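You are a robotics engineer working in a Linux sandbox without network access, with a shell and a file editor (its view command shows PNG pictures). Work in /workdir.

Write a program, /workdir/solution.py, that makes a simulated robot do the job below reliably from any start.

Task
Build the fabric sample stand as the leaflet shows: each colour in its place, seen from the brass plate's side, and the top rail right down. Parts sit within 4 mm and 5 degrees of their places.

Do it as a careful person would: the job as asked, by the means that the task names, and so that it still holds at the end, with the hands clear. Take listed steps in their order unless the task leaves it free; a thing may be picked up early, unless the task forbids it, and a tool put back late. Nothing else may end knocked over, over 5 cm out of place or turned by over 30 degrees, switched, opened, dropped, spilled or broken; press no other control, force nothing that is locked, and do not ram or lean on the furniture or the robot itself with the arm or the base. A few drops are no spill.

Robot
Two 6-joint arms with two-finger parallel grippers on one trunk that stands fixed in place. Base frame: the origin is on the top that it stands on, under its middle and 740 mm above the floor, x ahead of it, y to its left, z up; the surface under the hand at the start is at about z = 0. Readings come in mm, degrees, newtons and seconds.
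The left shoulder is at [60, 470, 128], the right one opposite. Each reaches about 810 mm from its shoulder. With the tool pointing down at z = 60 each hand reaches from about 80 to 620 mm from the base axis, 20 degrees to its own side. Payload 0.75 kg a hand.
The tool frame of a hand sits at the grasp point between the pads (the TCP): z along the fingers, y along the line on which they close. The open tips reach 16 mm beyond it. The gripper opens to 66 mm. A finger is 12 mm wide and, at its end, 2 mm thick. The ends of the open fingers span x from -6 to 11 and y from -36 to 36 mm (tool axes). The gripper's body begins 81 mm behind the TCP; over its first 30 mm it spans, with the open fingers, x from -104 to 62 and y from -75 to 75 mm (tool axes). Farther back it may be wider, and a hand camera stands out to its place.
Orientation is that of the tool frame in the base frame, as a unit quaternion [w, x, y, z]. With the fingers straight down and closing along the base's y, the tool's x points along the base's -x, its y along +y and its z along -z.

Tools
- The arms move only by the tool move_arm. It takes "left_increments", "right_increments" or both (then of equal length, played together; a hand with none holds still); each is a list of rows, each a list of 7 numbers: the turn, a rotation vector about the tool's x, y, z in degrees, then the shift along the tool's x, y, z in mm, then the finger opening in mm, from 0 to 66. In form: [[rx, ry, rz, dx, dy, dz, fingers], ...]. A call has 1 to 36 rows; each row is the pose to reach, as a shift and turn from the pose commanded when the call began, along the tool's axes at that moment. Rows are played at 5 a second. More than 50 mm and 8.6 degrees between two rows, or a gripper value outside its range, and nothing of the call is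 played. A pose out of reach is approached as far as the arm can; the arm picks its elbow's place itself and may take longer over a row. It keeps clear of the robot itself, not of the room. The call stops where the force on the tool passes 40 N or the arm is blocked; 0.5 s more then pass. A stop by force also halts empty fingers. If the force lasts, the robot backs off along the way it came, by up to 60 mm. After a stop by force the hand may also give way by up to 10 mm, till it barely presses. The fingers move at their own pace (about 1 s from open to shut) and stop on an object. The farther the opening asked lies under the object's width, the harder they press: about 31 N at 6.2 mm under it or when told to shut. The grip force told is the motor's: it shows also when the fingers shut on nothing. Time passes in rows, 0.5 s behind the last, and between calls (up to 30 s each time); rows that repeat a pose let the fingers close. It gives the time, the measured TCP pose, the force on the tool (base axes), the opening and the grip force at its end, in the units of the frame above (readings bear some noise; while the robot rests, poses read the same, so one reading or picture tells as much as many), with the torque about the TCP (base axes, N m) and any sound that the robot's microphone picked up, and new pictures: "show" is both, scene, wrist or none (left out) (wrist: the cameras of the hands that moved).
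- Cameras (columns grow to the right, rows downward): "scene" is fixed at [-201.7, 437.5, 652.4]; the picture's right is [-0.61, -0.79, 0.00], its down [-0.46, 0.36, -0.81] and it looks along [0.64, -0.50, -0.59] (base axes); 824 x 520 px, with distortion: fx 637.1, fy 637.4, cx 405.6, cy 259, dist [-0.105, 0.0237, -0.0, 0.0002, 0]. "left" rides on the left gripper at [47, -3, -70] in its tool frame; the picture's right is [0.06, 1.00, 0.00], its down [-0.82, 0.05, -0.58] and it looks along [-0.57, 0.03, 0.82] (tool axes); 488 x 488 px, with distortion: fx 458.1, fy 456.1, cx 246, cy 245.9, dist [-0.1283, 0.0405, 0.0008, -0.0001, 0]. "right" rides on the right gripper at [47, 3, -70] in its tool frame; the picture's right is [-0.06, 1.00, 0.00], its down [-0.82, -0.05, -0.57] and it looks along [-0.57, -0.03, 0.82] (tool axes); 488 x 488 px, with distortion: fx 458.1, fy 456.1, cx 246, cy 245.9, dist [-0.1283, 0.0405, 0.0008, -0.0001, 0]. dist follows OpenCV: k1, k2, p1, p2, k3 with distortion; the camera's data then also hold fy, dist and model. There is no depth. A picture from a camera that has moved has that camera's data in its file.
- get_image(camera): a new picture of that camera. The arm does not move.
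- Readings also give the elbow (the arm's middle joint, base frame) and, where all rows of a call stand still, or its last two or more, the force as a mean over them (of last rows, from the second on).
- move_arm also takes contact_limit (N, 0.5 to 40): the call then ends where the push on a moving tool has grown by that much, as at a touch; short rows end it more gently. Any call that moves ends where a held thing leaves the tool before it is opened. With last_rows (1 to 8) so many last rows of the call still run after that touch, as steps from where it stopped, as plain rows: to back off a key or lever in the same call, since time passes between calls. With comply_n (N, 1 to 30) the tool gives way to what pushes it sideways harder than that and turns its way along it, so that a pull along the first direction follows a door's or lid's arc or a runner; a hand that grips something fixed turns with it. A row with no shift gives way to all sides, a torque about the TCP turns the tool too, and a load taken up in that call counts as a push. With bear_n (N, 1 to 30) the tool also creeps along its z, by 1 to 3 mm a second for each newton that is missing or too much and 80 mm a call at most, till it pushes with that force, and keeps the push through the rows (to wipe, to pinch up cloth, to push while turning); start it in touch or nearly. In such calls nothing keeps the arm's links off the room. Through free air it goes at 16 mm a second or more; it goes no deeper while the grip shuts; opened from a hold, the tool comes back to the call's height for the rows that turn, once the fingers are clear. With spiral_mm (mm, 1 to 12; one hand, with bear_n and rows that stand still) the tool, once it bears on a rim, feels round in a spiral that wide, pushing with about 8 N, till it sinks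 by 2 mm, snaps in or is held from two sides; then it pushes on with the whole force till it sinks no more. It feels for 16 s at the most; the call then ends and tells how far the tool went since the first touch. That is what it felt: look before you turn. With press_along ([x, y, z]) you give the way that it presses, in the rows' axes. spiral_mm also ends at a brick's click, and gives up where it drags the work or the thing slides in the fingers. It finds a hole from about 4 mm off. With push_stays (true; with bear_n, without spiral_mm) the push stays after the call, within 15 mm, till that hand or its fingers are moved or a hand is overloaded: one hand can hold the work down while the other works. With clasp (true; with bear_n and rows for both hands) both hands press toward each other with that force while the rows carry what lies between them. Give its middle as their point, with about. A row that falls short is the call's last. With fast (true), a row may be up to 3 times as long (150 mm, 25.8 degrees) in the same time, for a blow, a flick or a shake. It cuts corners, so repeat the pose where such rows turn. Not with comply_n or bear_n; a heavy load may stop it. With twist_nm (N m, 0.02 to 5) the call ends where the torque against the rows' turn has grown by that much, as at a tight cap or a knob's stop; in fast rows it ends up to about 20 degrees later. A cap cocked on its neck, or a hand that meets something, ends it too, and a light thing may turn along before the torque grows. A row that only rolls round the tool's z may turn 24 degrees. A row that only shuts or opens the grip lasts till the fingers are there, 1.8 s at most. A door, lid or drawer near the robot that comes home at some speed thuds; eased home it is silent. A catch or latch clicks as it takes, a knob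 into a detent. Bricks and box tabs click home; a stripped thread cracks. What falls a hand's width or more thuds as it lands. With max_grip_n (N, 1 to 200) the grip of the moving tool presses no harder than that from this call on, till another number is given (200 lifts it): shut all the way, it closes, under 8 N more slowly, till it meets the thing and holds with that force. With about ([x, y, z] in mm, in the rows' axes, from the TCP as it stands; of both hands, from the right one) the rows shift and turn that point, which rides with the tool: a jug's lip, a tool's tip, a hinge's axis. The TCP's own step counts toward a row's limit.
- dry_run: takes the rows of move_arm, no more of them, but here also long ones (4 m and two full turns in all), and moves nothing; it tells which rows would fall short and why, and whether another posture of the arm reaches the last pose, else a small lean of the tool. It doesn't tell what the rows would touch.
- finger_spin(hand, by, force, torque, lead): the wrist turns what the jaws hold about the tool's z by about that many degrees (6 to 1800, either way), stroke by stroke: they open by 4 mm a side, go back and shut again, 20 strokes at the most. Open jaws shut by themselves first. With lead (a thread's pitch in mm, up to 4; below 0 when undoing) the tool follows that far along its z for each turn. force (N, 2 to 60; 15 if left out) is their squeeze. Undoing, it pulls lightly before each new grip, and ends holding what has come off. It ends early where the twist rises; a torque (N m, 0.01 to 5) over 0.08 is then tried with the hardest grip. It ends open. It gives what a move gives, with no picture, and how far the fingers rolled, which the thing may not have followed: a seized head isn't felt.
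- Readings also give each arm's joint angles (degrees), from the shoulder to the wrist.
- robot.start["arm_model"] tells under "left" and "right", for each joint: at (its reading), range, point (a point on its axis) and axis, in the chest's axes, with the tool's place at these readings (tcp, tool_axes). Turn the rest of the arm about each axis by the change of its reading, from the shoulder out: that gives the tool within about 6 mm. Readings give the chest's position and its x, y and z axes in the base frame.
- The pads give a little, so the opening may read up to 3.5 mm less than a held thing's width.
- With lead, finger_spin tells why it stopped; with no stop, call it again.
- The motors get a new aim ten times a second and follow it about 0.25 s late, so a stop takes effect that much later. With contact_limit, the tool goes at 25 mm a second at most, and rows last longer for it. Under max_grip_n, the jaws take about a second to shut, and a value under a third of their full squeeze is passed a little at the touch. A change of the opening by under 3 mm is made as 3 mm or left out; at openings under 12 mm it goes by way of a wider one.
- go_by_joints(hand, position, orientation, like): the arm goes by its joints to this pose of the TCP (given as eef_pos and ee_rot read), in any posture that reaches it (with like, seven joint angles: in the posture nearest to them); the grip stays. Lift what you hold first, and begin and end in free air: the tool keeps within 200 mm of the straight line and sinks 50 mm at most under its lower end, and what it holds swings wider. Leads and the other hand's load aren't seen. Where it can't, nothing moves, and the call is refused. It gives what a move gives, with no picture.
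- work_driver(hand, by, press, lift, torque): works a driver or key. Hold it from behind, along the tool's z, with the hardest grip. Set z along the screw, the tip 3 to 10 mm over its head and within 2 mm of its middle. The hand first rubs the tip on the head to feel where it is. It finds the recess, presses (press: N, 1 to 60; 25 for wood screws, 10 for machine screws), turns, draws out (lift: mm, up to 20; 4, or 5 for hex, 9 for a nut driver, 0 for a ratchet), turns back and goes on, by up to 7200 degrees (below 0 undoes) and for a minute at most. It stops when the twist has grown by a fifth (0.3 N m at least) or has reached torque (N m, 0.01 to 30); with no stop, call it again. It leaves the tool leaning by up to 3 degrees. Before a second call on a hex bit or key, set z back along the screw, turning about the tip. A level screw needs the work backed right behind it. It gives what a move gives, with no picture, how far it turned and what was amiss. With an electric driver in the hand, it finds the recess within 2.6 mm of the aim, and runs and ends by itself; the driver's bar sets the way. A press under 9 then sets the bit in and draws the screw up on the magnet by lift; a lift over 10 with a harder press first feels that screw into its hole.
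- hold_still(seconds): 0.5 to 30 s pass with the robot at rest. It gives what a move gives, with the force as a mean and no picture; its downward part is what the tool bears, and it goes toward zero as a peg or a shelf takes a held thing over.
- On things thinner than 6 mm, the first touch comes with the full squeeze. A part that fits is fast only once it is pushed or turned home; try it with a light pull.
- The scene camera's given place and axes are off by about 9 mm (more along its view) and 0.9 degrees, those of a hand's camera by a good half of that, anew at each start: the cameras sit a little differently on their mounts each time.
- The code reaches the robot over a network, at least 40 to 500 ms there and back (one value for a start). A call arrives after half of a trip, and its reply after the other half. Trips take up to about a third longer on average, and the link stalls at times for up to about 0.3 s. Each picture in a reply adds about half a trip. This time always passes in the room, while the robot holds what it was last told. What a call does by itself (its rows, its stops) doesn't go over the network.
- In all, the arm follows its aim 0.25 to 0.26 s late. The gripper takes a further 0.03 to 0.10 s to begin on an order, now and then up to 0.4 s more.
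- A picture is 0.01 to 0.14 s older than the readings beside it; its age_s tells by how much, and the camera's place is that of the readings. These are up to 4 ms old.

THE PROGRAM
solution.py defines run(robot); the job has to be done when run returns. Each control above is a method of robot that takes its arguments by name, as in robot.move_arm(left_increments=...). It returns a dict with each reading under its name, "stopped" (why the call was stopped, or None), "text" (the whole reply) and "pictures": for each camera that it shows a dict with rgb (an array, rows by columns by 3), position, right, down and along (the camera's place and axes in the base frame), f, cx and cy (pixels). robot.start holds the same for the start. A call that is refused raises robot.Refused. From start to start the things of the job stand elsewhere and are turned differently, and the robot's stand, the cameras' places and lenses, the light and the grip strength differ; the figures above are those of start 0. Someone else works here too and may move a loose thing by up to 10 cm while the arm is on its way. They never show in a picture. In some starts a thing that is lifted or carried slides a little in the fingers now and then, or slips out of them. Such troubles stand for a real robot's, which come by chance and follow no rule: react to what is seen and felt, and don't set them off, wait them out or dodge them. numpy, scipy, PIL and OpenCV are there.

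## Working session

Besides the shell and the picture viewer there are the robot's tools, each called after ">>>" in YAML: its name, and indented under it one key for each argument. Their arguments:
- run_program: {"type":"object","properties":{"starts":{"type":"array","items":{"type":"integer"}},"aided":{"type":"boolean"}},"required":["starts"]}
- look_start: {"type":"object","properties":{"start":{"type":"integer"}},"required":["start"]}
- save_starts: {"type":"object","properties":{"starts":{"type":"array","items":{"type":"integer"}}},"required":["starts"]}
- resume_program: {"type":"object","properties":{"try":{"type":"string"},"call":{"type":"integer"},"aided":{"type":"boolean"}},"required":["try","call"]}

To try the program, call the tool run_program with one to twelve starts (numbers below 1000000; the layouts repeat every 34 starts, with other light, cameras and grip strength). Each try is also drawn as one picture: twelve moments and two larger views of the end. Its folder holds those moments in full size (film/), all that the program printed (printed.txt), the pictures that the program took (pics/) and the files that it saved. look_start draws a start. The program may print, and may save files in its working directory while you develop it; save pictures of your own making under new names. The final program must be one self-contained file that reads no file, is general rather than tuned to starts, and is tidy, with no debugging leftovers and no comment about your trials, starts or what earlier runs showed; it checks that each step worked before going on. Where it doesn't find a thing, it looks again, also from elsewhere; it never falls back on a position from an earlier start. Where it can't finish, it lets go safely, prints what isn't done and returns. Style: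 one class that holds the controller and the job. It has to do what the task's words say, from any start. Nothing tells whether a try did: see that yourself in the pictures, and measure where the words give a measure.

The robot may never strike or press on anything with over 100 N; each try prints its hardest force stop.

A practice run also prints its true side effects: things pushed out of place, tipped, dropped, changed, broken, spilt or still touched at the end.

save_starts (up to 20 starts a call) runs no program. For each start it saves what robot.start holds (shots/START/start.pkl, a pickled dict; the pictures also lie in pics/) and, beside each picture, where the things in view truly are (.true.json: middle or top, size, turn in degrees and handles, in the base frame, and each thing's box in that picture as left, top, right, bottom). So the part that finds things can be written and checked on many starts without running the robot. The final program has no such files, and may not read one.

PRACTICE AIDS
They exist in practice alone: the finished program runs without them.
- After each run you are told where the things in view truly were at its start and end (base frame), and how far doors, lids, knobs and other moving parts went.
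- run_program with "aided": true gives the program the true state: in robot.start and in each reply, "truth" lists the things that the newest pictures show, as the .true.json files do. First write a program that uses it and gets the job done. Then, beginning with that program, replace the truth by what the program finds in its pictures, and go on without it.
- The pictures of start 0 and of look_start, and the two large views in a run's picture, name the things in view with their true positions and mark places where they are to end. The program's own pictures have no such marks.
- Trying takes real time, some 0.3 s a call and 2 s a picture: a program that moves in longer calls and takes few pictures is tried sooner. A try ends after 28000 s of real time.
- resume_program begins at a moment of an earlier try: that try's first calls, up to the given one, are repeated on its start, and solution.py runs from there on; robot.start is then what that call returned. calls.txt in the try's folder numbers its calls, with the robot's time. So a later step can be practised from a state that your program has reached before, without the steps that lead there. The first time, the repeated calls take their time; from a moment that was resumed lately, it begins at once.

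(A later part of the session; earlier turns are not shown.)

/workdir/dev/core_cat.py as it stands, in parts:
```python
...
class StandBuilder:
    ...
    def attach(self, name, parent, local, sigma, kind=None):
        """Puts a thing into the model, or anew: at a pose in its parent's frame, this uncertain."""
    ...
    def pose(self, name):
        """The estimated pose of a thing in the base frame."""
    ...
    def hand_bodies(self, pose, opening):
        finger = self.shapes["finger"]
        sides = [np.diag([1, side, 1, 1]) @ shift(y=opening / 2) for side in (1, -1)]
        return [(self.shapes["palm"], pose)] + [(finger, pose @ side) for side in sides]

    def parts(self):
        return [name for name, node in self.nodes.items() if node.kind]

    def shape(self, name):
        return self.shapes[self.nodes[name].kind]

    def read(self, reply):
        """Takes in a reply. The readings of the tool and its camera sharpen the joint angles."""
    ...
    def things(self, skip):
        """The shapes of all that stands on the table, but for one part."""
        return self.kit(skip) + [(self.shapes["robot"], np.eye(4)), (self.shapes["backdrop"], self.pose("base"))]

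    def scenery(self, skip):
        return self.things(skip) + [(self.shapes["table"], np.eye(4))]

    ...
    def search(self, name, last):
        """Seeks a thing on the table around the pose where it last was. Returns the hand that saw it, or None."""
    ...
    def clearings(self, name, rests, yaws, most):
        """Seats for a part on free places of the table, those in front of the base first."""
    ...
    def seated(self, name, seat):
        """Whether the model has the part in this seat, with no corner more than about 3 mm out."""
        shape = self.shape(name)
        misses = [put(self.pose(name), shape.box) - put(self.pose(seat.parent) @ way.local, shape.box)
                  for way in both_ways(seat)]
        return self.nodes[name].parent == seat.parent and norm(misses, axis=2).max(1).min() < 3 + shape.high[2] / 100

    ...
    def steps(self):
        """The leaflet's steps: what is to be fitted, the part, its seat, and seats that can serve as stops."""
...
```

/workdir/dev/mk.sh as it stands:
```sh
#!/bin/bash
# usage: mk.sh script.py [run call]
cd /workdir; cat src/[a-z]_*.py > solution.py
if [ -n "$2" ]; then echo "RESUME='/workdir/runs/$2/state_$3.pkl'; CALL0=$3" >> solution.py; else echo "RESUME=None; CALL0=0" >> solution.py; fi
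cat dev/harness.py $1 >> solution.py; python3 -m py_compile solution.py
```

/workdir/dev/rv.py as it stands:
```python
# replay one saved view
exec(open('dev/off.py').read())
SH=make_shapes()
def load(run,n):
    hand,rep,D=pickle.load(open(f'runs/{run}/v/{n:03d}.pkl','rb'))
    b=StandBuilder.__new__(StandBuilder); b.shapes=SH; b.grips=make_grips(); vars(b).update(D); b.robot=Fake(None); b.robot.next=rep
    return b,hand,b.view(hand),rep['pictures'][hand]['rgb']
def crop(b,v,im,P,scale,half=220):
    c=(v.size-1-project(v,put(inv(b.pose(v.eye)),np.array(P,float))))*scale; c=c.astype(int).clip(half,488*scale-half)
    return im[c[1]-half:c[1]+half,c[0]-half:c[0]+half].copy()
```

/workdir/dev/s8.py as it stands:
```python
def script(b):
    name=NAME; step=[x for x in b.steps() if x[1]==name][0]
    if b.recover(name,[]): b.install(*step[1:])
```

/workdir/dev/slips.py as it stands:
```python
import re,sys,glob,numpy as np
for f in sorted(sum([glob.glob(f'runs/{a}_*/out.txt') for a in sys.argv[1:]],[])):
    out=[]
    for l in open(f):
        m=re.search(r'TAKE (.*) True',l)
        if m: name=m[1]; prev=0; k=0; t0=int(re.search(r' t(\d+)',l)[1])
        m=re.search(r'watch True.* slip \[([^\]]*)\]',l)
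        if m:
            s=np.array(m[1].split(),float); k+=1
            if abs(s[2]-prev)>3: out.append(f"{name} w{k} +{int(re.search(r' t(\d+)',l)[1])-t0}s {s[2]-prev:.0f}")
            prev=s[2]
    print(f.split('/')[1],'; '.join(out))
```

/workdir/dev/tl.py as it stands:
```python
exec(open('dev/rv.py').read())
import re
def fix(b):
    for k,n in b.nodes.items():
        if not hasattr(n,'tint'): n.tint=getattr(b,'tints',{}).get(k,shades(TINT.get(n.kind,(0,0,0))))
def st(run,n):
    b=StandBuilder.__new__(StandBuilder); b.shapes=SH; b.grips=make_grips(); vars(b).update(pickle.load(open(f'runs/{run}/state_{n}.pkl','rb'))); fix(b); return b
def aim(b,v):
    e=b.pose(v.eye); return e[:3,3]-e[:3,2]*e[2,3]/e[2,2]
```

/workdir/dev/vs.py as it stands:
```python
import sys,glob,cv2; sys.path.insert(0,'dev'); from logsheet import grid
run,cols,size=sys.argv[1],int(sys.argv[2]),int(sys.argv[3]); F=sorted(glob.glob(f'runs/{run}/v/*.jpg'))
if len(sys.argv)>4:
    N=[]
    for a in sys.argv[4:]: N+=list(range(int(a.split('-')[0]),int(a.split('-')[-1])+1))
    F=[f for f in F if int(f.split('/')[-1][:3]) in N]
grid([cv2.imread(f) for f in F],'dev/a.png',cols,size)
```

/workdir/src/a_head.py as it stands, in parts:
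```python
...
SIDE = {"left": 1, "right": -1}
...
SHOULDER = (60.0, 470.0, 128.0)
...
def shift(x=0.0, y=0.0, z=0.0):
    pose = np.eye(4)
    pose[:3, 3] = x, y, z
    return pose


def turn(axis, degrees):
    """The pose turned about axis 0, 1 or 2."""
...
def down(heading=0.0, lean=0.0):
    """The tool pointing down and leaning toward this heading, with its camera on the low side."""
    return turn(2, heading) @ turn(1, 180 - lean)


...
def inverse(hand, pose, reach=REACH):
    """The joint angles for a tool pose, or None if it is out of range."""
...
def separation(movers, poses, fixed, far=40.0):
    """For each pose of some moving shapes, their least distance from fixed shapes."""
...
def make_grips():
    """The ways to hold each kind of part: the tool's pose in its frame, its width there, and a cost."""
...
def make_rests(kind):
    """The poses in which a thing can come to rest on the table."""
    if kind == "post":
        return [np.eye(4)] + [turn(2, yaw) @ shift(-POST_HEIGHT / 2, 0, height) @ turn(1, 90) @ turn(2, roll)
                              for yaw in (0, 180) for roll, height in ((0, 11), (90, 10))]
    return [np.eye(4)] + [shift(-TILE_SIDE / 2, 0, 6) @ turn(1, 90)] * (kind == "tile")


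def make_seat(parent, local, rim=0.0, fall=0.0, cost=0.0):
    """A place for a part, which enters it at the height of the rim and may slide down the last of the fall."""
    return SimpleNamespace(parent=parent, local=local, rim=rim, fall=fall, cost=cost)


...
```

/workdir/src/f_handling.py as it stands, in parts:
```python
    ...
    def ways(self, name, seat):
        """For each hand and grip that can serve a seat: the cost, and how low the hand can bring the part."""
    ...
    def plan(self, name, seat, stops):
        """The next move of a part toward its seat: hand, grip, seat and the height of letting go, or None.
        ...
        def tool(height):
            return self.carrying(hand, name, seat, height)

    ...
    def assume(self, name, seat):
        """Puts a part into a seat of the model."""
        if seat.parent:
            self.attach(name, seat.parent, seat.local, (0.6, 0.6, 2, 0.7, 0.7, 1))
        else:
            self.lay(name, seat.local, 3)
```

```bash
cd /workdir && ls runs/022_start17 runs/022_start15 | head -60; grep -v -E " fit |slid|trim|watch" runs/022_start17/out.txt | grep -n -E "DROP|RECOVER|SEARCH|EXAM|STOP" | cut -c1-200; grep -h -E "DROP|RECOVER|SEARCH|EXAM|STOP|NO " runs/022_start1[568]/out.txt runs/023*/out.txt | cut -c1-200
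```

```text
runs/022_start15:
calls.txt
film
film.png
moves.pkl
out.txt
pics
printed.txt
solution.py
state_120.pkl
state_48.pkl
state_58.pkl
v

runs/022_start17:
calls.txt
film
film.png
moves.pkl
out.txt
pics
printed.txt
solution.py
state_126.pkl
state_154.pkl
state_205.pkl
state_233.pkl
state_266.pkl
state_295.pkl
state_328.pkl
state_360.pkl
state_391.pkl
state_402.pkl
state_435.pkl
state_463.pkl
state_475.pkl
state_508.pkl
state_519.pkl
state_52.pkl
state_685.pkl
state_97.pkl
v
1:[0 t0 c0] DROPS {'left tile 1', 'right tile 2', 'post 0', 'rail'}
41:[213 t544 c51] DROP post 0 0.22 [538. 127.  55.   0.   0.  16.]
78:[400 t1053 c89] DROP right tile 2 0.3 [ 382. -309.  138.    3.   -6.  -13.]
79:[402 t1057 c89] RECOVER right tile 2
83:[414 t1088 c98] SEARCH base True [336.3 -49.9  -0.1  -0.   -0.   -0.2]
85:[417 t1100 c101] SEARCH right rack True [ 343.2 -339.8   -0.1    0.     0.   -17.2]
87:[420 t1108 c104] SEARCH rail True [ 481.7 -255.6   -0.     0.     0.    -0.2]
89:[423 t1119 c107] SEARCH left rack True [214.  218.3   0.1  -0.   -0.  -20.5]
91:[426 t1129 c110] SEARCH post rack True [533.  229.7  -0.1  -0.    0.   17.3]
94:[435 t1162 c114] RECOVERED right tile 2 True
105:[473 t1274 c122] DROP left tile 1 0.76 [341. -90. 194.  -4.  -0.  -3.]
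106:[475 t1278 c122] RECOVER left tile 1
110:[487 t1306 c129] SEARCH base True [336.  -49.8   0.   -0.   -0.   -0.2]
112:[490 t1318 c131] SEARCH right rack True [ 342.8 -339.5   -0.    -0.    -0.   -17.3]
114:[493 t1326 c133] SEARCH rail True [ 481.7 -255.5    0.     0.     0.    -0.3]
116:[496 t1336 c136] SEARCH left rack True [213.6 218.8   0.1  -0.   -0.  -20.5]
118:[499 t1346 c138] SEARCH post rack True [532.2 229.7   0.   -0.    0.   17.6]
121:[508 t1377 c140] RECOVERED left tile 1 True
126:[517 t1400 c141] DROP rail 0.2 [ 481. -246.   94.    2.   -3.   -0.]
127:[519 t1404 c141] RECOVER rail
131:[531 t1432 c147] SEARCH base True [335.9 -49.8   0.   -0.   -0.   -0.2]
133:[534 t1444 c149] SEARCH right rack True [ 342.9 -339.4   -0.    -0.    -0.   -17.2]
135:[537 t1452 c152] SEARCH left rack True [213.7 218.7   0.1  -0.   -0.  -20.5]
137:[540 t1463 c154] SEARCH post rack True [533.1 229.6  -0.1  -0.    0.   17.5]
139:[543 t1476 c155] RECOVERED rail True
142:[560 t1521 c157] STOP stopped in row 5 (right hand): the force on the tool passed its limit at 40 N (the readings are from after the stop); the commanded pose is now the measured one [65.7, 33.3] 
143:[560 t1521 c157] STOPPED right stopped in row 5 (right hand): the force on the tool passed its limit at 40 N (the readings are from after the stop); the commanded pose is now the measured one [] [
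144:[570 t1537 c158] STOP stopped in row 5 (right hand): the force on the tool passed its limit at 40 N (the readings are from after the stop); the commanded pose is now the measured one [65.7, 33.3] 
145:[570 t1537 c158] STOPPED right stopped in row 5 (right hand): the force on the tool passed its limit at 40 N (the readings are from after the stop); the commanded pose is now the measured one [] [
146:[578 t1548 c158] STOP stopped in row 5 (right hand): the force on the tool passed its limit at 40 N (the readings are from after the stop); the commanded pose is now the measured one [65.7, 33.3] 
147:[578 t1548 c158] STOPPED right stopped in row 5 (right hand): the force on the tool passed its limit at 40 N (the readings are from after the stop); the commanded pose is now the measured one [] [
148:[581 t1552 c158] STOP stopped in row 5 (right hand): the force on the tool passed its limit at 40 N (the readings are from after the stop); the commanded pose is now the measured one [65.7, 33.3] 
149:[581 t1552 c158] STOPPED right stopped in row 5 (right hand): the force on the tool passed its limit at 40 N (the readings are from after the stop); the commanded pose is now the measured one [] [
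150:[583 t1558 c158] STOP stopped in row 24 (right hand): the force on the tool passed its limit at 40 N (the readings are from after the stop); the commanded pose is now the measured one [65.7, 33.3]
151:[583 t1558 c158] STOPPED right stopped in row 24 (right hand): the force on the tool passed its limit at 40 N (the readings are from after the stop); the commanded pose is now the measured one [] 
152:[585 t1564 c158] STOP stopped in row 21 (right hand): the force on the tool passed its limit at 40 N (the readings are from after the stop); the commanded pose is now the measured one [65.7, 33.3]
153:[585 t1564 c158] STOPPED right stopped in row 21 (right hand): the force on the tool passed its limit at 40 N (the readings are from after the stop); the commanded pose is now the measured one [] 
154:[591 t1572 c159] STOP stopped in row 7 (right hand): the force on the tool passed its limit at 40 N (the readings are from after the stop); the commanded pose is now the measured one [65.7, 33.3] 
155:[591 t1572 c159] STOPPED right stopped in row 7 (right hand): the force on the tool passed its limit at 40 N (the readings are from after the stop); the commanded pose is now the measured one [] [
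156:[615 t1620 c160] STOP stopped in row 26 (right hand): the force on the tool passed its limit at 40 N (the readings are from after the stop); the commanded pose is now the measured one [65.7, 33.3]
157:[615 t1620 c160] STOPPED right stopped in row 26 (right hand): the force on the tool passed its limit at 40 N (the readings are from after the stop); the commanded pose is now the measured one [] 
158:[617 t1626 c160] STOP stopped in row 23 (right hand): the force on the tool passed its limit at 40 N (the readings are from after the stop); the commanded pose is now the measured one [65.7, 33.3]
159:[617 t1626 c160] STOPPED right stopped in row 23 (right hand): the force on the tool passed its limit at 40 N (the readings are from after the stop); the commanded pose is now the measured one [] 
160:[623 t1641 c163] STOP stopped in row 9 (right hand): the force on the tool passed its limit at 40 N (the readings are from after the stop); the commanded pose is now the measured one [65.7, 33.3] 
161:[623 t1641 c163] STOPPED right stopped in row 9 (right hand): the force on the tool passed its limit at 40 N (the readings are from after the stop); the commanded pose is now the measured one [] [
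162:[647 t1686 c164] STOP stopped in row 25 (right hand): the force on the tool passed its limit at 40 N (the readings are from after the stop); the commanded pose is now the measured one [65.7, 33.6]
163:[647 t1686 c164] STOPPED right stopped in row 25 (right hand): the force on the tool passed its limit at 40 N (the readings are from after the stop); the commanded pose is now the measured one [] 
164:[649 t1692 c164] STOP stopped in row 24 (right hand): the force on the tool passed its limit at 40 N (the readings are from after the stop); the commanded pose is now the measured one [65.7, 33.6]
165:[649 t1692 c164] STOPPED right stopped in row 24 (right hand): the force on the tool passed its limit at 40 N (the readings are from after the stop); the commanded pose is now the measured one [] 
166:[655 t1702 c164] STOP stopped in row 10 (right hand): the force on the tool passed its limit at 40 N (the readings are from after the stop); the commanded pose is now the measured one [65.7, 33.3]
167:[655 t1702 c164] STOPPED right stopped in row 10 (right hand): the force on the tool passed its limit at 40 N (the readings are from after the stop); the commanded pose is now the measured one [] 
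[0 t0 c0] DROPS {'right tile 1', 'post 4', 'left tile 1'}
[56 t192 c24] DROP post 4 0.65 [323. -35. 438. -20. -14.  -3.]
[58 t195 c24] RECOVER post 4
[70 t226 c29] SEARCH base True [330.6 -50.8   0.   -0.   -0.   -0.4]
[73 t237 c32] SEARCH right rack True [ 246.7 -340.    -0.1   -0.    -0.   -16.2]
[76 t248 c35] SEARCH rail True [ 440.3 -144.9   -0.     0.     0.    -9.8]
[81 t264 c39] SEARCH left rack True [259.6 250.3  -0.    0.   -0.  -17. ]
[86 t279 c45] SEARCH post rack True [499.9 249.3  -0.1   0.    0.   14.2]
[120 t451 c121] SEARCH post 4 False [322.8 -34.5 437.9 -19.9 -13.6  -3.3]
[120 t451 c121] RECOVERED post 4 False
[0 t0 c0] DROPS {'right tile 2', 'post 1', 'left tile 0'}
[155 t403 c42] DROP post 1 0.18 [492. 218.  98.  -1.  -3.   1.]
[157 t406 c42] RECOVER post 1
[169 t440 c48] SEARCH base True [291.1   0.4  -0.2   0.   -0.   -0.1]
[172 t452 c50] SEARCH right rack True [ 298.8 -262.4   -0.1    0.     0.    16. ]
[175 t460 c53] SEARCH rail True [ 439.3 -217.6    0.1    0.     0.    -0.8]
[180 t475 c57] SEARCH left rack True [184.  265.3   0.    0.   -0.  -17.7]
[185 t490 c64] SEARCH post rack True [496.9 259.9   0.3   0.   -0.    1. ]
[201 t547 c86] SEARCH post 1 True [578.1 228.3  11.   66.7  70.9 -66.7]
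[201 t547 c86] RECOVERED post 1 True
[201 t547 c87] NO PLAN post 1
[0 t0 c0] DROPS {'left tile 3', 'right tile 0', 'post 0'}
[190 t591 c48] DROP post 0 0.28 [443. 125.  78.  -1.  -1.   0.]
[192 t595 c48] RECOVER post 0
[204 t634 c56] SEARCH base True [333.5 -46.1   0.1  -0.   -0.    0. ]
[207 t648 c59] SEARCH right rack True [ 298.4 -358.3   -0.     0.    -0.     6.6]
[212 t666 c65] SEARCH rail True [ 462.2 -189.4   -0.     0.    -0.    10.7]
[215 t680 c69] SEARCH left rack True [234.1 206.2  -0.    0.   -0.   11.5]
[218 t691 c72] SEARCH post rack True [469.6 239.1  -0.2   0.    0.    0.9]
[237 t775 c104] SEARCH post 0 True [ 429.   127.5   11.  -121.1   12.5  121.1]
[237 t775 c104] RECOVERED post 0 True
[237 t775 c105] NO PLAN post 0
[192 t595 c0] RECOVER post 0
[227 t739 c42] SEARCH base None [336.6 -47.9   0.3  -0.    0.1   0. ]
[230 t754 c46] SEARCH right rack right [ 298.7 -358.3   -0.1    0.    -0.     6.6]
[264 t903 c95] SEARCH rail None [ 462.9 -191.     0.     0.     0.    10.8]
[267 t916 c98] SEARCH left rack left [234.4 205.8  -0.    0.   -0.   11.7]
[270 t928 c101] SEARCH post rack left [470.2 239.2  -0.2   0.    0.    0.9]
[283 t1007 c155] SEARCH post 0 left [328.7  41.6  34.3   0.    0.   88.9]
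[283 t1007 c155] RECOVERED post 0 True
[292 t1039 c157] RECOVER post 0
[321 t1155 c191] SEARCH base None [337.  -47.7   0.2  -0.    0.    0. ]
[324 t1170 c194] SEARCH right rack right [ 299.  -358.1   -0.     0.    -0.     6.6]
[360 t1317 c234] SEARCH rail None [ 359.4 -110.    34.2    0.     0.   -49. ]
[363 t1329 c237] SEARCH left rack left [234.7 206.1   0.    0.   -0.   11.7]
[366 t1339 c240] SEARCH post rack left [470.1 239.6  -0.2   0.    0.    0.9]
[371 t1357 c241] RECOVERED post 0 True
[373 t1364 c242] RECOVER post 0
[398 t1472 c272] SEARCH base None [ 306.3 -149.3   54.3   -0.     0.    15.9]
[401 t1486 c274] SEARCH right rack right [ 298.8 -358.2   -0.     0.    -0.     6.7]
[423 t1580 c297] SEARCH rail left [ 323.8 -296.6   88.3   -0.    -0.     1.6]
[426 t1592 c300] SEARCH left rack left [234.7 206.3   0.    0.   -0.   11.6]
[429 t1602 c303] SEARCH post rack left [469.9 239.9  -0.2   0.    0.    1. ]
[444 t1668 c316] SEARCH post 0 left [295.3 -39.8  88.2   0.    0.  105.3]
[444 t1668 c316] RECOVERED post 0 True
[446 t1685 c318] RECOVER post 0
[473 t1794 c346] SEARCH base None [ 304.2 -144.6  108.3   -0.     0.    17.7]
[478 t1814 c351] SEARCH right rack right [ 298.9 -357.9    0.     0.     0.     6.7]
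[500 t1901 c368] NO VANTAGE left (array([[ 324.11, -446.32,    0.  ]]), 430, -73.92153675369799, 62, 0.0, 215)
[506 t1924 c373] SEARCH rail None [ 277.6 -230.   142.4   -0.    -0.     1.5]
[509 t1936 c376] SEARCH left rack left [234.8 206.5  -0.    0.   -0.   11.8]
[512 t1946 c378] SEARCH post rack left [470.1 240.2  -0.2   0.    0.    1. ]
[548 t2151 c470] SEARCH post 0 left [ 293.1 -153.6  266.6    0.    -0.    32. ]
[548 t2151 c470] RECOVERED post 0 True
[550 t2165 c471] RECOVER post 0
[577 t2284 c504] SEARCH base None [335.2 -45.9   0.2   0.    0.    0.2]
[582 t2304 c509] SEARCH right rack right [ 298.8 -357.4    0.     0.    -0.     6.8]
[604 t2397 c532] SEARCH rail None [ 277.5 -229.7  142.4   -0.    -0.     1.5]
[607 t2410 c535] SEARCH left rack left [234.4 207.3  -0.1   0.   -0.   11.7]
[612 t2426 c540] SEARCH post rack left [469.8 240.6  -0.2   0.    0.    1. ]
[646 t2612 c615] SEARCH post 0 left [ 370.9 -111.6  169.7  -77.2   63.8   77.2]
[652 t2640 c617] EXAMINED post 0 est [355.7 -38.7 174.1] [-75.2  64.   80.5] true ([335.0, -50.0, 85.0], -90.0, 0)
[652 t2640 c617] RECOVERED post 0 True
[662 t2668 c619] RECOVER post 0
[683 t2758 c644] SEARCH base left [334.3 -45.8  -0.    0.    0.    0.2]
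[688 t2776 c649] SEARCH right rack right [ 298.9 -357.3    0.     0.    -0.     6.8]
[712 t2874 c675] SEARCH rail None [334.6 -31.6  34.    0.    0.   86.2]
[715 t2887 c677] SEARCH left rack left [234.3 207.3  -0.    0.   -0.   11.6]
[718 t2898 c680] SEARCH post rack left [469.5 240.5  -0.2   0.    0.    1. ]
[731 t2951 c691] SEARCH post 0 right [ 324.2 -127.3   34.    -0.    -0.   -14.8]
[731 t2951 c691] RECOVERED post 0 True
[733 t2968 c696] RECOVER post 0
[758 t3071 c722] SEARCH base None [282.7  -5.5  54.3  -0.    0.   16.5]
[761 t3084 c725] SEARCH right rack right [ 298.9 -357.3   -0.     0.    -0.     6.7]
[791 t3216 c761] SEARCH rail None [339.6 -54.7  88.2   0.    0.  102.2]
[794 t3228 c763] SEARCH left rack left [234.4 206.9   0.    0.   -0.   11.7]
[797 t3238 c766] SEARCH post rack left [469.7 240.5  -0.2   0.    0.    1. ]
[825 t3386 c832] SEARCH post 0 left [295.8  -2.1  88.2  -0.    0.   15.9]
[825 t3386 c832] RECOVERED post 0 True
[825 t3386 c834] NO PLAN post 0
```

```bash
cd /workdir && cat dev/s8a.py; sed 's/NAME/"post 0"/' dev/s8.py > dev/s8a.py; dev/mk.sh dev/s8a.py 022_start18 192
```

```text
def script(b):
    name="post 0"; step=[x for x in b.steps() if x[1]==name][0]
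    if b.recover(name,[]): b.install(*step[1:])
```

>>> resume_program:
  try: "022_start18"
  call: 192
  aided: true

```text
start 18: the program ran to its end; ended at 772 s after 35 calls; force stops 0; side effects: none; picture: runs/033_start18/film.png
truly, at the start (base frame, mm): grooved post middle [471.0, 331.0, 81.0], turned -89.0 degrees; grooved post middle [473.0, 283.0, 81.0], turned -89.0 degrees; grooved post middle [474.0, 235.0, 81.0], turned -89.0 degrees; grooved post middle [475.0, 187.0, 81.0], turned -89.0 degrees; grooved post middle [476.0, 139.0, 81.0], turned -89.0 degrees; fabric tile middle [275.0, -366.0, 34.0], turned -83.0 degrees; fabric tile middle [260.0, 209.0, 34.0], turned -79.0 degrees; fabric tile middle [166.0, 190.0, 34.0], turned -79.0 degrees; fabric tile middle [370.0, -355.0, 34.0], turned -83.0 degrees; fabric tile middle [307.0, 219.0, 34.0], turned -79.0 degrees; fabric tile middle [323.0, -360.0, 34.0], turned -83.0 degrees; fabric tile middle [227.0, -371.0, 34.0], turned -83.0 degrees; fabric tile middle [213.0, 200.0, 34.0], turned -79.0 degrees; top rail middle [462.0, -194.0, 10.0], turned -79.0 degrees; tile holder middle [299.0, -363.0, 10.0], turned -83.0 degrees; model vase middle [313.0, 522.0, 19.0], turned -90.0 degrees
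truly, at the end (base frame, mm): grooved post middle [335.0, -186.0, 85.0], turned -90.0 degrees; grooved post middle [335.0, -118.0, 85.0], turned -90.0 degrees; grooved post middle [335.0, -50.0, 85.0], turned -90.0 degrees; grooved post middle [335.0, 18.0, 85.0], turned -90.0 degrees; grooved post middle [360.0, 138.0, 11.0], turned -102.0 degrees; fabric tile middle [275.0, -366.0, 34.0], turned -83.0 degrees; fabric tile middle [260.0, 209.0, 34.0], turned -78.0 degrees; fabric tile middle [166.0, 190.0, 34.0], turned -78.0 degrees; fabric tile middle [370.0, -355.0, 34.0], turned -83.0 degrees; fabric tile middle [307.0, 219.0, 34.0], turned -78.0 degrees; fabric tile middle [323.0, -360.0, 34.0], turned -83.0 degrees; fabric tile middle [227.0, -371.0, 34.0], turned -83.0 degrees; fabric tile middle [213.0, 200.0, 34.0], turned -78.0 degrees; top rail middle [462.0, -194.0, 10.0], turned -79.0 degrees; post holder middle [473.0, 235.0, 14.0], turned -89.0 degrees; tile holder middle [237.0, 205.0, 10.0], turned -78.0 degrees
```

```bash
cd /workdir; cut -c1-200 runs/033_start18/out.txt; python3 dev/vs.py 033_start18 4 480
```

```text
[192 t595 c0] STEPS [('the yellow tile', 'right tile 1'), ('the teal tile', 'left tile 2'), ('the red tile', 'left tile 0'), ('the black tile', 'right tile 3'), ('the blue tile', 'left tile 3'), ('the
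[192 t595 c0] RECOVER post 0
[192 t595 c0] MARK mishap
[202 t627 c8] spot 1 base 0.61 [333.6 -46.3   0.2  -0.1  -0.    0. ]
[204 t638 c16] spot 2 base 0.62 [333.5 -46.2   0.1  -0.   -0.    0. ]
[204 t638 c16] SEARCH base right [333.5 -46.2   0.1  -0.   -0.    0. ]
[207 t656 c24] spot 3 right rack 0.72 [ 297.4 -358.5    0.     0.     0.     6.6]
[207 t656 c24] SEARCH right rack right [ 297.4 -358.5    0.     0.     0.     6.6]
[210 t672 c29] spot 4 rail 0.71 [ 462.2 -189.8    0.    -0.     0.    10.7]
[212 t680 c33] spot 5 rail 0.39 [ 461.8 -189.2    0.    -0.    -0.    10.7]
[212 t680 c33] SEARCH rail right [ 461.8 -189.2    0.    -0.    -0.    10.7]
[215 t695 c41] spot 6 left rack 0.72 [234.1 205.8   0.1   0.    0.   11.5]
[215 t695 c41] SEARCH left rack left [234.1 205.8   0.1   0.    0.   11.5]
[218 t711 c48] spot 7 post rack 0.91 [469.6 238.9  -0.2   0.    0.    0.9]
[218 t711 c48] SEARCH post rack left [469.6 238.9  -0.2   0.    0.    0.9]
[221 t724 c74] spot 8 post 0 0.78 [ 428.8  126.9   11.  -121.    12.6  121. ]
[221 t724 c74] SEARCH post 0 left [ 428.8  126.9   11.  -121.    12.6  121. ]
[223 t755 c75] fit 9 l {'post 0': 0.97} [-0.2  1.  -0.4  0.4 -0.8 -0.1]
[223 t755 c75]   agree 9 82.67525112628937
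[223 t755 c75]   agree 9 70.27915072441101
[225 t762 c76] fit 10 l {'post 0': 0.98} [ 0.5 -0.7 -0.4 -0.3  0.5 -0.1]
[225 t762 c76]   agree 10 82.19745165109634
[225 t762 c76]   agree 10 66.94280153512955
[227 t771 c76] fit 11 l {'post 0': 0.98} [-0.4  0.3  0.2  0.1  0.   0.3]
[227 t771 c77]   agree 11 78.4089018702507
[227 t771 c77]   agree 11 71.82995194196701
[227 t771 c77] EXAMINED post 0 est [357.8 141.3  11.3] [-120.7   12.8  121.2] true ([360.0, 138.0, 11.0], -102.0, 90)
[227 t771 c77] MARK examined
[227 t771 c77] RECOVERED post 0 True
[227 t771 c79] NO PLAN post 0
[227 t771 c79] INSTALL post 0 False
[227 t771 c79] MARK post 0
```

View /workdir/dev/a.png

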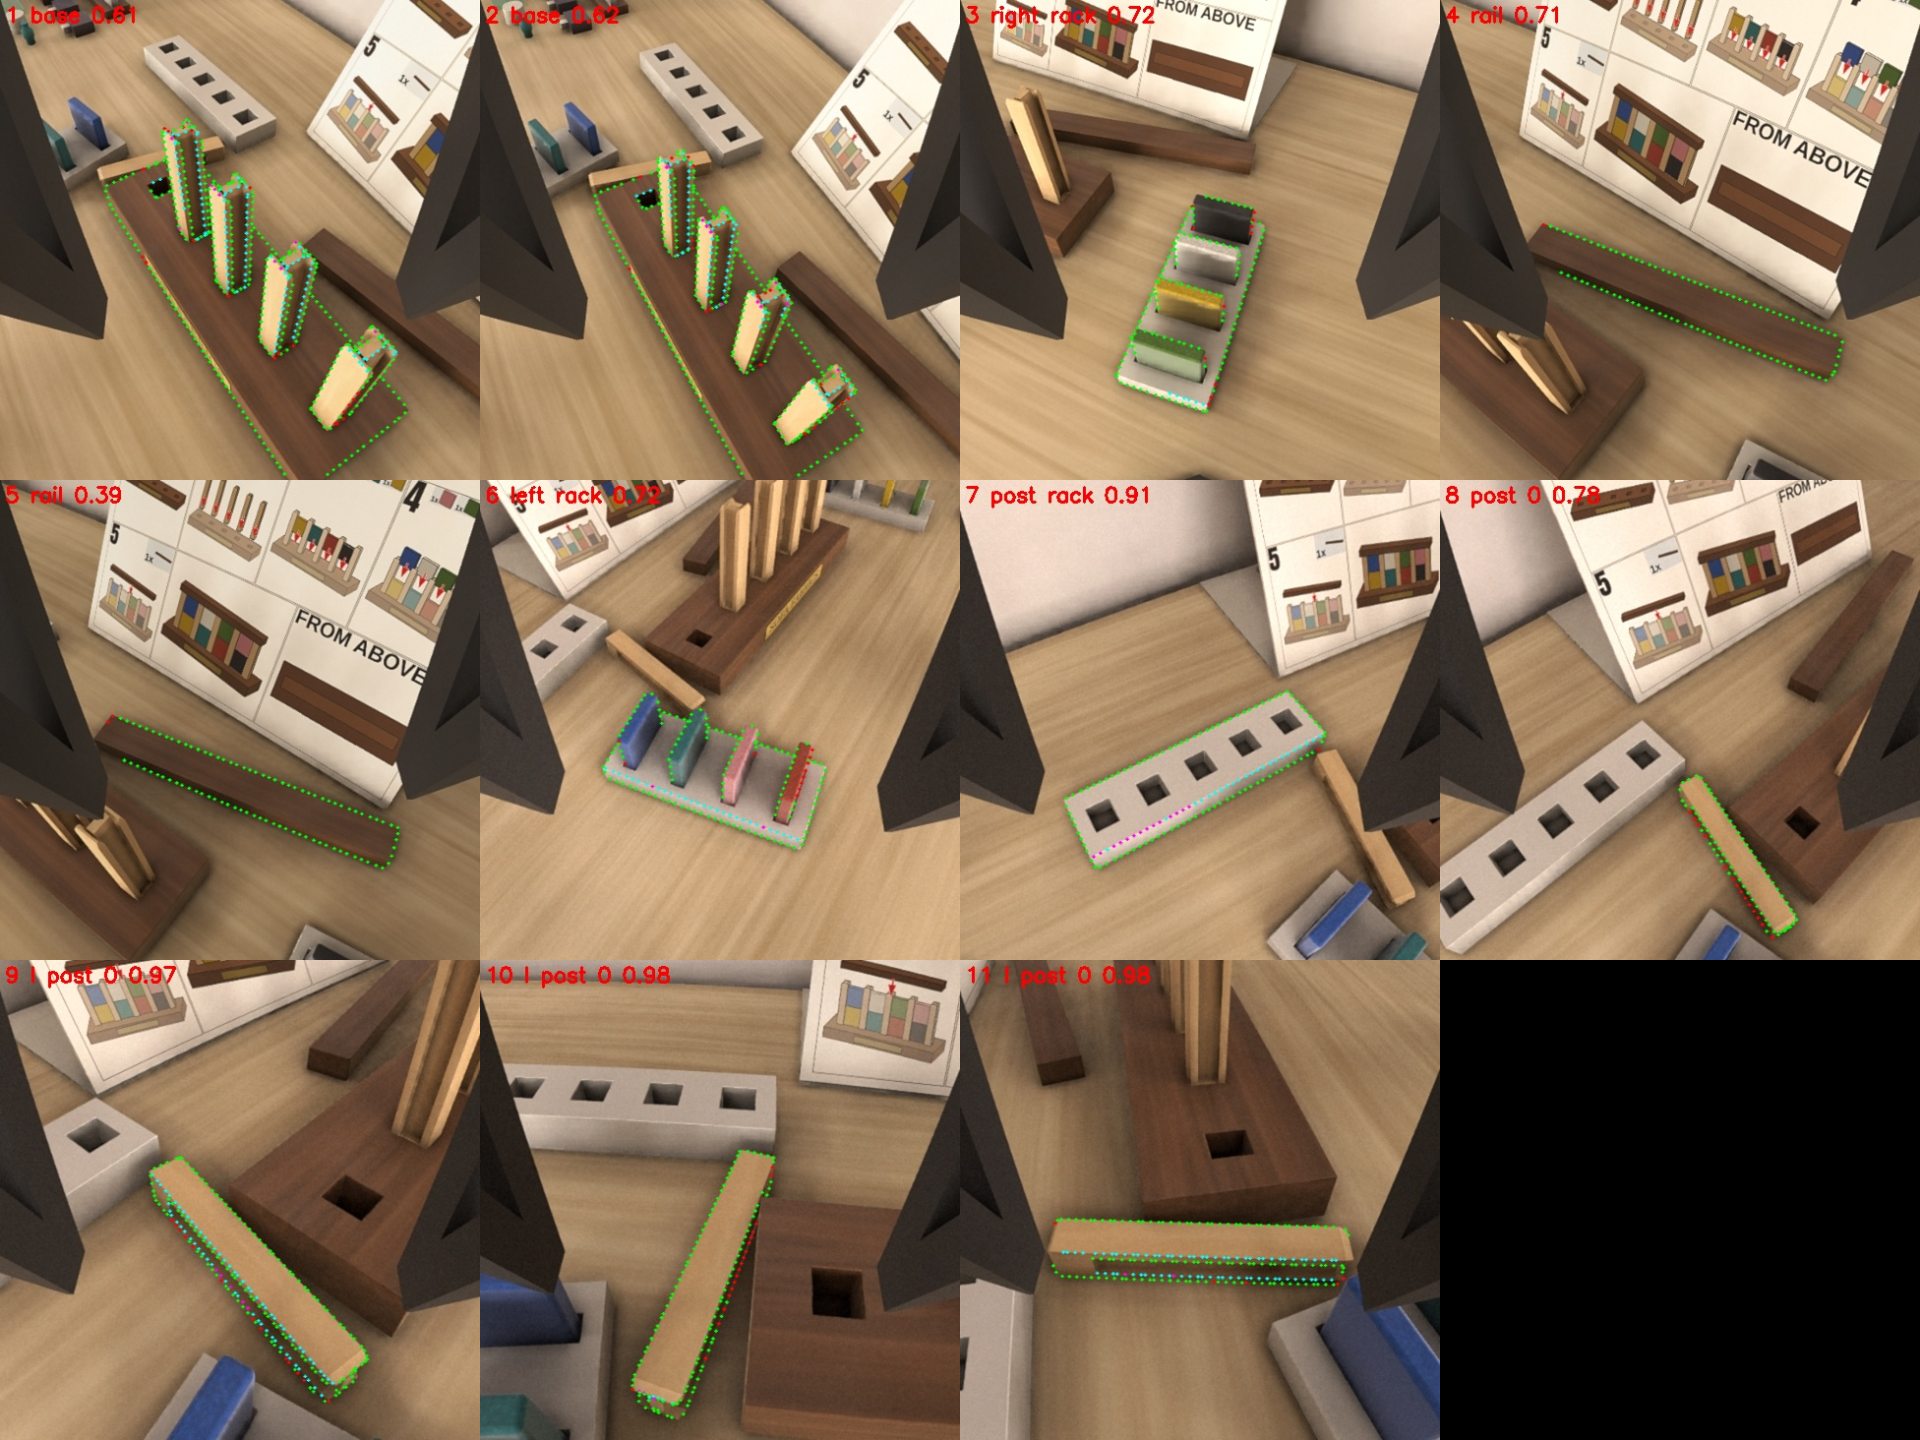

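```bash
cd /workdir && cat > dev/t40.py <<'EOF'
exec(open('dev/tl.py').read())
b=st('033_start18',227); b.allowed=lambda *a:True
name='post 0'; pose=b.pose(name); fixed=b.scenery(name); names=[n for n in b.parts() if n!=name]+['robot','backdrop','table']
print(b.ways(name,make_seat(None,pose,16)))
for i,g in enumerate(b.grips['post']):
    t=pose@g.tool
    if t[2,2]>-0.3: continue
    bodies=b.hand_bodies(np.eye(4),g.width)+b.hand_bodies(np.eye(4),g.width+12)[1:]
    s={n:round(float(separation(bodies,t[None],[f],10)[0]),1) for n,f in zip(names,fixed)}
    print(i,g.tool[:3,3].round(),g.tool[:3,2].round(2),[h for h in SIDE if inverse(h,t) is not None],{k:v for k,v in s.items() if v<4})
EOF
python3 dev/t40.py
```

```text
{}
2 [  0.   0. 128.] [ 0.57  0.   -0.82] ['left'] {'base': -0.7, 'left rack': -9.0, 'left tile 0': -21.0, 'left tile 1': -12.1, 'left tile 2': -9.9, 'table': -24.0}
3 [ -5.   0. 135.] [ 0.57  0.   -0.82] ['left'] {'base': 2.2, 'left rack': -9.7, 'left tile 0': -19.2, 'left tile 1': -10.1, 'left tile 2': -9.9, 'table': -19.4}
4 [  0.   0. 128.] [ 0.71  0.   -0.71] ['left'] {'base': -1.1, 'left rack': -8.8, 'left tile 0': -11.6, 'left tile 1': -8.5, 'left tile 2': -9.6, 'left tile 3': 1.6, 'table': -0.2}
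5 [ -6.   0. 134.] [ 0.71  0.   -0.71] ['left'] {'base': 1.7, 'left rack': -7.2, 'left tile 0': -17.4, 'left tile 1': -7.7, 'left tile 2': -10.1}
6 [  0.   0. 128.] [ 0.87  0.   -0.5 ] ['left'] {'base': -1.8, 'left rack': -5.3, 'left tile 0': -19.8, 'left tile 1': -6.1, 'left tile 2': -9.0, 'left tile 3': -2.4, 'table': -1.9}
7 [ -7.   0. 132.] [ 0.87  0.   -0.5 ] ['left'] {'base': 1.1, 'left rack': -2.5, 'left tile 0': -14.6, 'left tile 1': 0.4, 'left tile 2': -10.1, 'left tile 3': 0.4}
22 [  0.   0. 128.] [ 0.71 -0.   -0.71] ['left'] {'base': -1.1, 'left rack': -7.7, 'left tile 1': -8.6, 'left tile 2': -9.6, 'left tile 3': 1.6, 'table': -1.6}
23 [ -6.   0. 134.] [ 0.71 -0.   -0.71] ['left'] {'base': 1.7, 'left rack': -6.4, 'left tile 1': -8.6, 'left tile 2': -10.1}
47 [-12.   0.  45.] [1. 0. 0.] ['left'] {'base': -8.2}
48 [-12.   0.  80.] [1. 0. 0.] ['left'] {'base': -6.9}
49 [-12.   0. 115.] [1. 0. 0.] ['left'] {'base': -3.1, 'left tile 3': 1.0}
56 [-12.   0.  45.] [ 1. -0. -0.] ['left'] {'base': -9.5}
57 [-12.   0.  80.] [ 1. -0. -0.] ['left'] {'base': -7.4}
58 [-12.   0. 115.] [ 1. -0. -0.] ['left'] {'base': -3.1, 'left tile 3': 1.0}
```

```bash
cd /workdir && python3 dev/slips.py 018 019 024 027 031 | cut -c1-250; grep -l -i "slipped" runs/*/printed.txt
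```

```text
018_start1 
018_start2 
018_start4 post 4 w1 +12s -14
018_start5 
018_start6 post 3 w1 +13s -4; left tile 2 w1 +19s -5
018_start7 
018_start8 
018_start9 post 3 w1 +13s -4; post 2 w1 +13s -9; left tile 2 w1 +20s -4; left tile 3 w1 +18s -8
019_start10 post 4 w1 +19s -7; right tile 2 w1 +25s -4; right tile 2 w2 +41s 6
019_start11 post 3 w2 +32s -3
019_start12 right tile 1 w1 +24s -8; right tile 2 w1 +29s -4
019_start13 left tile 3 w1 +19s -3; left tile 1 w1 +24s -5
019_start14 left tile 2 w1 +21s -7; right tile 3 w1 +21s -4
019_start4 
019_start5 
019_start7 post 3 w1 +22s -10
024_start20 
024_start23 post 3 w1 +13s -6
024_start24 
024_start25 
024_start27 
024_start28 
027_start27 
027_start28 post 2 w1 +13s -4
027_start29 
027_start30 post 2 w1 +15s -3
027_start31 
027_start33 
031_start30 right tile 3 w1 +20s -4; right tile 2 w1 +23s -5
031_start35 right tile 0 w1 +11s -7; right tile 0 w2 +17s 4
031_start44 left tile 0 w2 +25s 5
031_start46 
runs/022_start15/printed.txt
runs/022_start16/printed.txt
runs/022_start17/printed.txt
runs/022_start18/printed.txt
```

```bash
cd /workdir && cat > dev/t41.py <<'EOF'
exec(open('dev/tl.py').read())
kind=sys.argv[1]; rng=np.random.default_rng(1); res=[]
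cases={'post':[('031_start30',None,1),('031_start35',None,3),('031_start44',None,4),('027_start29',None,2)],'tile':[('031_start30',None,6),('031_start35',None,8),('031_start44',None,11),('027_start29',None,10)]}[kind]
def chain(b,name,seat,stops):
    out=[]
    for _ in range(4):
        upright,*lying=make_rests(b.nodes[name].kind)
        move=b.plan(name,seat,itertools.chain(stops,b.clearings(name,[upright],(0,90,45,-45),4),b.clearings(name,lying,(90,45,-45,0),2)))
        if move is None: return out+['X']
        hand,grip,t,low=move; b.assume(name,t); p=b.pose(name)
        out.append(f'{hand[0]}{round(math.degrees(math.acos(-(p@grip.tool)[2,2])))}->'+('seat' if t.parent else ('up' if p[2,2]>.5 else 'ly')+str(p[:2,3].round())))
        if b.seated(name,seat): return out
    return out+['X']
for run,_,k in cases:
    N=sorted(int(re.search(r'_(\d+)\.pkl',p)[1]) for p in glob.glob(f'runs/{run}/state_*'))
    for trial in range(int(sys.argv[2])):
        b=st(run,N[k]); b.allowed=lambda hand,tool: norm(np.multiply(SHOULDER,(1,SIDE[hand],0))[:2]-tool[:2,3])>150; _,name,seat,stops=b.steps()[k]
        src=b.pose(name)[:3,3]; dst=(b.pose('base')@seat.local)[:3,3]; shape=b.shape(name); mid=(shape.low+shape.high)/2
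        while 1:
            c=src+(dst-src)*rng.uniform(0,1)+rng.normal(0,60,3); c[2]=0
            rest=make_rests(kind)[rng.integers(1,len(make_rests(kind)))]; pose=shift(*c)@turn(2,rng.uniform(0,360))@rest
            gap=separation([(shape,np.eye(4))],pose[None],b.things(name))[0]
            if gap>0: break
        b.attach(name,None,pose,np.ones(6)); t0=time.time()
        if kind=='tile':
            half=shift(z=28.5); turns=[half@turn(0,a)@inv(half) for a in range(0,360,90)]
            m=[-min(b.ways(name,make_seat(None,pose@t,16)).values(),default=(9,))[0] for t in turns]; b.attach(name,None,pose@turns[np.argmax(m)],np.ones(6))
        ns=len(b.ways(name,make_seat(None,b.pose(name),16)))
        r=chain(b,name,seat,stops); res.append(r[-1]!='X'); print(run,k,c[:2].round(),'gap',round(gap),'ways',ns,r,round(time.time()-t0),flush=True)
print(np.mean(res))
EOF
(python3 dev/t41.py post 8 > dev/o1.txt &  python3 dev/t41.py tile 8 > dev/o2.txt; wait); cat dev/o1.txt dev/o2.txt
```

```text
Still running in the background as job /tmp/bash_jobs.1000/115bc3a2c36e (pid 8836).
```

```bash
cd /workdir && cat dev/o1.txt dev/o2.txt
```

```text
031_start30 1 [396. -27.] gap 3 ways 0 ['X'] 5
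031_start30 1 [482. -78.] gap 10 ways 5 ['l45->seat'] 5
031_start30 1 [423.  78.] gap 4 ways 4 ['l90->seat', 'r15->seat'] 9
031_start30 1 [461.  48.] gap 13 ways 1 ['l0->ly[190. -53.]', 'r90->seat'] 45
031_start30 1 [231.  27.] gap 20 ways 9 ['r90->seat'] 4
031_start30 1 [406. 133.] gap 6 ways 2 ['l90->seat', 'r15->seat'] 7
031_start30 1 [448.  52.] gap 2 ways 1 ['l0->ly[190. -53.]', 'l45->seat'] 62
031_start30 1 [469.  47.] gap 2 ways 2 ['r45->seat'] 4
031_start35 3 [ 496. -100.] gap 6 ways 0 ['X'] 3
031_start35 3 [427.  77.] gap 23 ways 2 ['l90->seat', 'l25->seat'] 11
031_start35 3 [433. 179.] gap 18 ways 6 ['l90->seat'] 4
031_start35 3 [423. 131.] gap 4 ways 4 ['l90->seat'] 4
031_start35 3 [405.  -3.] gap 7 ways 0 ['X'] 4
031_start35 3 [401. 110.] gap 9 ways 7 ['l45->seat'] 4
031_start35 3 [431.  47.] gap 7 ways 0 ['X'] 4
031_start35 3 [591. 140.] gap 12 ways 0 ['X'] 2
031_start44 4 [459.  48.] gap 2 ways 0 ['X'] 4
031_start44 4 [418.  44.] gap 6 ways 5 ['l45->seat'] 3
031_start44 4 [430. 116.] gap 11 ways 9 ['l45->seat'] 3
031_start44 4 [399. 112.] gap 6 ways 4 ['l90->seat'] 3
031_start44 4 [439. -19.] gap 8 ways 0 ['X'] 3
031_start44 4 [450.  -3.] gap 11 ways 0 ['X'] 3
031_start44 4 [471.  26.] gap 6 ways 0 ['X'] 3
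031_start44 4 [439.  43.] gap 15 ways 3 ['l60->seat'] 4
027_start29 2 [402.  65.] gap 6 ways 6 ['l90->seat', 'l15->seat'] 11
027_start29 2 [379.  96.] gap 10 ways 8 ['l90->seat'] 3
027_start29 2 [379. 252.] gap 7 ways 3 ['l45->seat'] 3
027_start29 2 [491. 224.] gap 5 ways 0 ['X'] 3
027_start29 2 [499. 194.] gap 1 ways 0 ['X'] 3
027_start29 2 [385.  45.] gap 9 ways 2 ['l0->ly[150. -53.]', 'l60->seat'] 50
027_start29 2 [430.  33.] gap 25 ways 3 ['r60->seat', 'l15->seat'] 9
027_start29 2 [411.  73.] gap 23 ways 6 ['l90->seat', 'l15->seat'] 12
0.65625
031_start30 6 [218.  32.] gap 18 ways 4 ['r0->ly[190.  -8.]', 'l65->up[190.  20.]', 'r20->seat'] 41
031_start30 6 [132. 119.] gap 40 ways 2 ['l0->ly[190.  -8.]', 'l65->up[190.  20.]', 'r20->seat'] 37
031_start30 6 [201.  65.] gap 33 ways 5 ['r65->up[190.  20.]', 'l20->seat'] 16
031_start30 6 [135. 135.] gap 40 ways 5 ['r65->up[190.  20.]', 'l20->seat'] 15
031_start30 6 [426. 209.] gap 22 ways 2 ['l0->ly[190.  -8.]', 'l65->up[190.  20.]', 'r20->seat'] 37
031_start30 6 [197.  86.] gap 40 ways 6 ['l65->up[190.  20.]', 'r20->seat'] 15
031_start30 6 [ 99. 142.] gap 40 ways 2 ['l0->ly[190.  -8.]', 'l65->up[190.  20.]', 'r20->seat'] 39
031_start30 6 [242. 123.] gap 6 ways 0 ['X'] 5
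031_start35 8 [ 204. -229.] gap 40 ways 2 ['r0->ly[190.  -8.]', 'l55->up[190.  20.]', 'r0->seat'] 33
031_start35 8 [ 217. -210.] gap 22 ways 4 ['r65->up[190.  20.]', 'r0->seat'] 14
031_start35 8 [ 370. -357.] gap 4 ways 4 ['r65->up[190.  20.]', 'r0->seat'] 13
031_start35 8 [ 217. -223.] gap 29 ways 4 ['r65->up[190.  20.]', 'r0->seat'] 15
031_start35 8 [ 406. -471.] gap 40 ways 3 ['r65->up[190.  20.]', 'r0->seat'] 13
031_start35 8 [ 369. -316.] gap 7 ways 4 ['r65->up[190.  20.]', 'r0->seat'] 14
031_start35 8 [ 387. -341.] gap 9 ways 2 ['r0->ly[190.  -8.]', 'l55->up[190.  20.]', 'r0->seat'] 34
031_start35 8 [ 375. -328.] gap 11 ways 3 ['r65->up[190.  20.]', 'r0->seat'] 14
031_start44 11 [  63. -308.] gap 27 ways 3 ['r65->up[190.  20.]', 'r0->seat'] 11
031_start44 11 [ 259. -252.] gap 3 ways 3 ['r65->up[190.  20.]', 'r0->seat'] 12
031_start44 11 [ 253. -219.] gap 12 ways 3 ['r65->up[190.  20.]', 'r0->seat'] 13
031_start44 11 [ 140. -174.] gap 40 ways 5 ['r65->up[190.  20.]', 'r0->seat'] 12
031_start44 11 [ 144. -263.] gap 15 ways 3 ['r65->up[190.  20.]', 'r0->seat'] 12
031_start44 11 [ 245. -166.] gap 12 ways 3 ['r65->up[190.  20.]', 'r0->seat'] 13
031_start44 11 [ 219. -201.] gap 40 ways 5 ['r65->up[190.  20.]', 'r0->seat'] 13
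031_start44 11 [ 123. -267.] gap 21 ways 4 ['r65->up[190.  20.]', 'r0->seat'] 12
027_start29 10 [400.  29.] gap 21 ways 1 ['l0->ly[150.  -8.]', 'l55->up[150.  20.]', 'l20->seat'] 35
027_start29 10 [172.   6.] gap 17 ways 4 ['r0->ly[150.  -8.]', 'l55->up[150.  20.]', 'l20->seat'] 37
027_start29 10 [  82. -283.] gap 34 ways 4 ['r65->up[150.  20.]', 'l10->seat'] 14
027_start29 10 [383. -40.] gap 19 ways 1 ['r0->ly[ 250. -420.]', 'r65->up[150.  20.]', 'l10->seat'] 36
027_start29 10 [ 161. -156.] gap 40 ways 4 ['r65->up[150.  20.]', 'l10->seat'] 14
```

```bash
cd /workdir && kill -- -$(cat /tmp/bash_jobs.1000/115bc3a2c36e/pid) 2>/dev/null; cat > dev/t42.py <<'EOF'
exec(open('dev/tl.py').read())
rng=np.random.default_rng(1); kind='post'
def grip(tool,width,cost): return SimpleNamespace(tool=tool,width=width,cost=cost)
base=make_grips()['post']; stand=[g for g in base if g.cost!=1.5]
def lying(heights,backs,leans=(-90,90)): return [grip(shift(z=h)@down(hd,l)@shift(z=-bk),22 if hd%180 else 20,1.5) for hd,l,h,bk in itertools.product((0,90,180,270),leans,heights,backs)]
V={'now':base,'ends':stand+lying((12,45,80,115,136),(12,)),'ends17':stand+lying((12,45,80,115,136),(17,)),'ends14':stand+lying((10,50,90,130),(15,))}
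R={k:[] for k in V}
for run,k in [('031_start30',1),('031_start35',3),('031_start44',4),('027_start29',2)]:
    N=sorted(int(re.search(r'_(\d+)\.pkl',p)[1]) for p in glob.glob(f'runs/{run}/state_*'))
    b=st(run,N[k]); b.allowed=lambda *a:True; _,name,seat,stops=b.steps()[k]
    src=b.pose(name)[:3,3]; dst=(b.pose('base')@seat.local)[:3,3]; shape=b.shape(name)
    for trial in range(15):
        while 1:
            c=src+(dst-src)*rng.uniform(0,1)+rng.normal(0,70,3); c[2]=0
            pose=shift(*c)@turn(2,rng.uniform(0,360))@make_rests(kind)[rng.integers(1,5)]
            gap=separation([(shape,np.eye(4))],pose[None],b.things(name))[0]
            if gap>0: break
        row=[]
        for key,g in V.items(): b.grips['post']=g; n=len(b.ways(name,make_seat(None,pose,16))); R[key].append(n>0); row.append(n)
        if not all(row): print(run,c[:2].round(),round(math.degrees(math.atan2(pose[1,2],pose[0,2]))),round(gap),row)
print({k:np.mean(v) for k,v in R.items()})
EOF
python3 dev/t42.py
```

```text
031_start30 [474.  98.] -68 9 [0, 0, 0, 0]
031_start30 [402. -24.] -89 9 [0, 0, 0, 0]
031_start30 [448. 187.] 87 16 [0, 0, 0, 0]
031_start30 [443.  13.] -124 12 [0, 0, 0, 0]
031_start30 [406. -53.] -92 10 [0, 0, 0, 0]
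031_start30 [438.   5.] 77 28 [0, 4, 4, 4]
031_start35 [263.  -4.] 94 7 [0, 0, 0, 0]
031_start35 [450.  18.] 126 12 [0, 0, 0, 0]
031_start35 [474.   4.] -78 4 [0, 0, 0, 0]
031_start35 [447.  39.] -70 17 [0, 0, 0, 0]
031_start44 [475.   7.] 127 7 [0, 0, 1, 0]
031_start44 [476. -32.] 59 9 [0, 2, 2, 2]
031_start44 [593. 122.] -114 16 [0, 0, 0, 0]
027_start29 [360.  68.] -88 12 [0, 0, 0, 0]
027_start29 [363. 124.] -94 11 [0, 0, 2, 1]
027_start29 [382. 274.] 75 4 [0, 0, 0, 0]
027_start29 [275. 310.] 180 4 [0, 0, 2, 0]
{'now': np.float64(0.7166666666666667), 'ends': np.float64(0.75), 'ends17': np.float64(0.8), 'ends14': np.float64(0.7666666666666667)}
```

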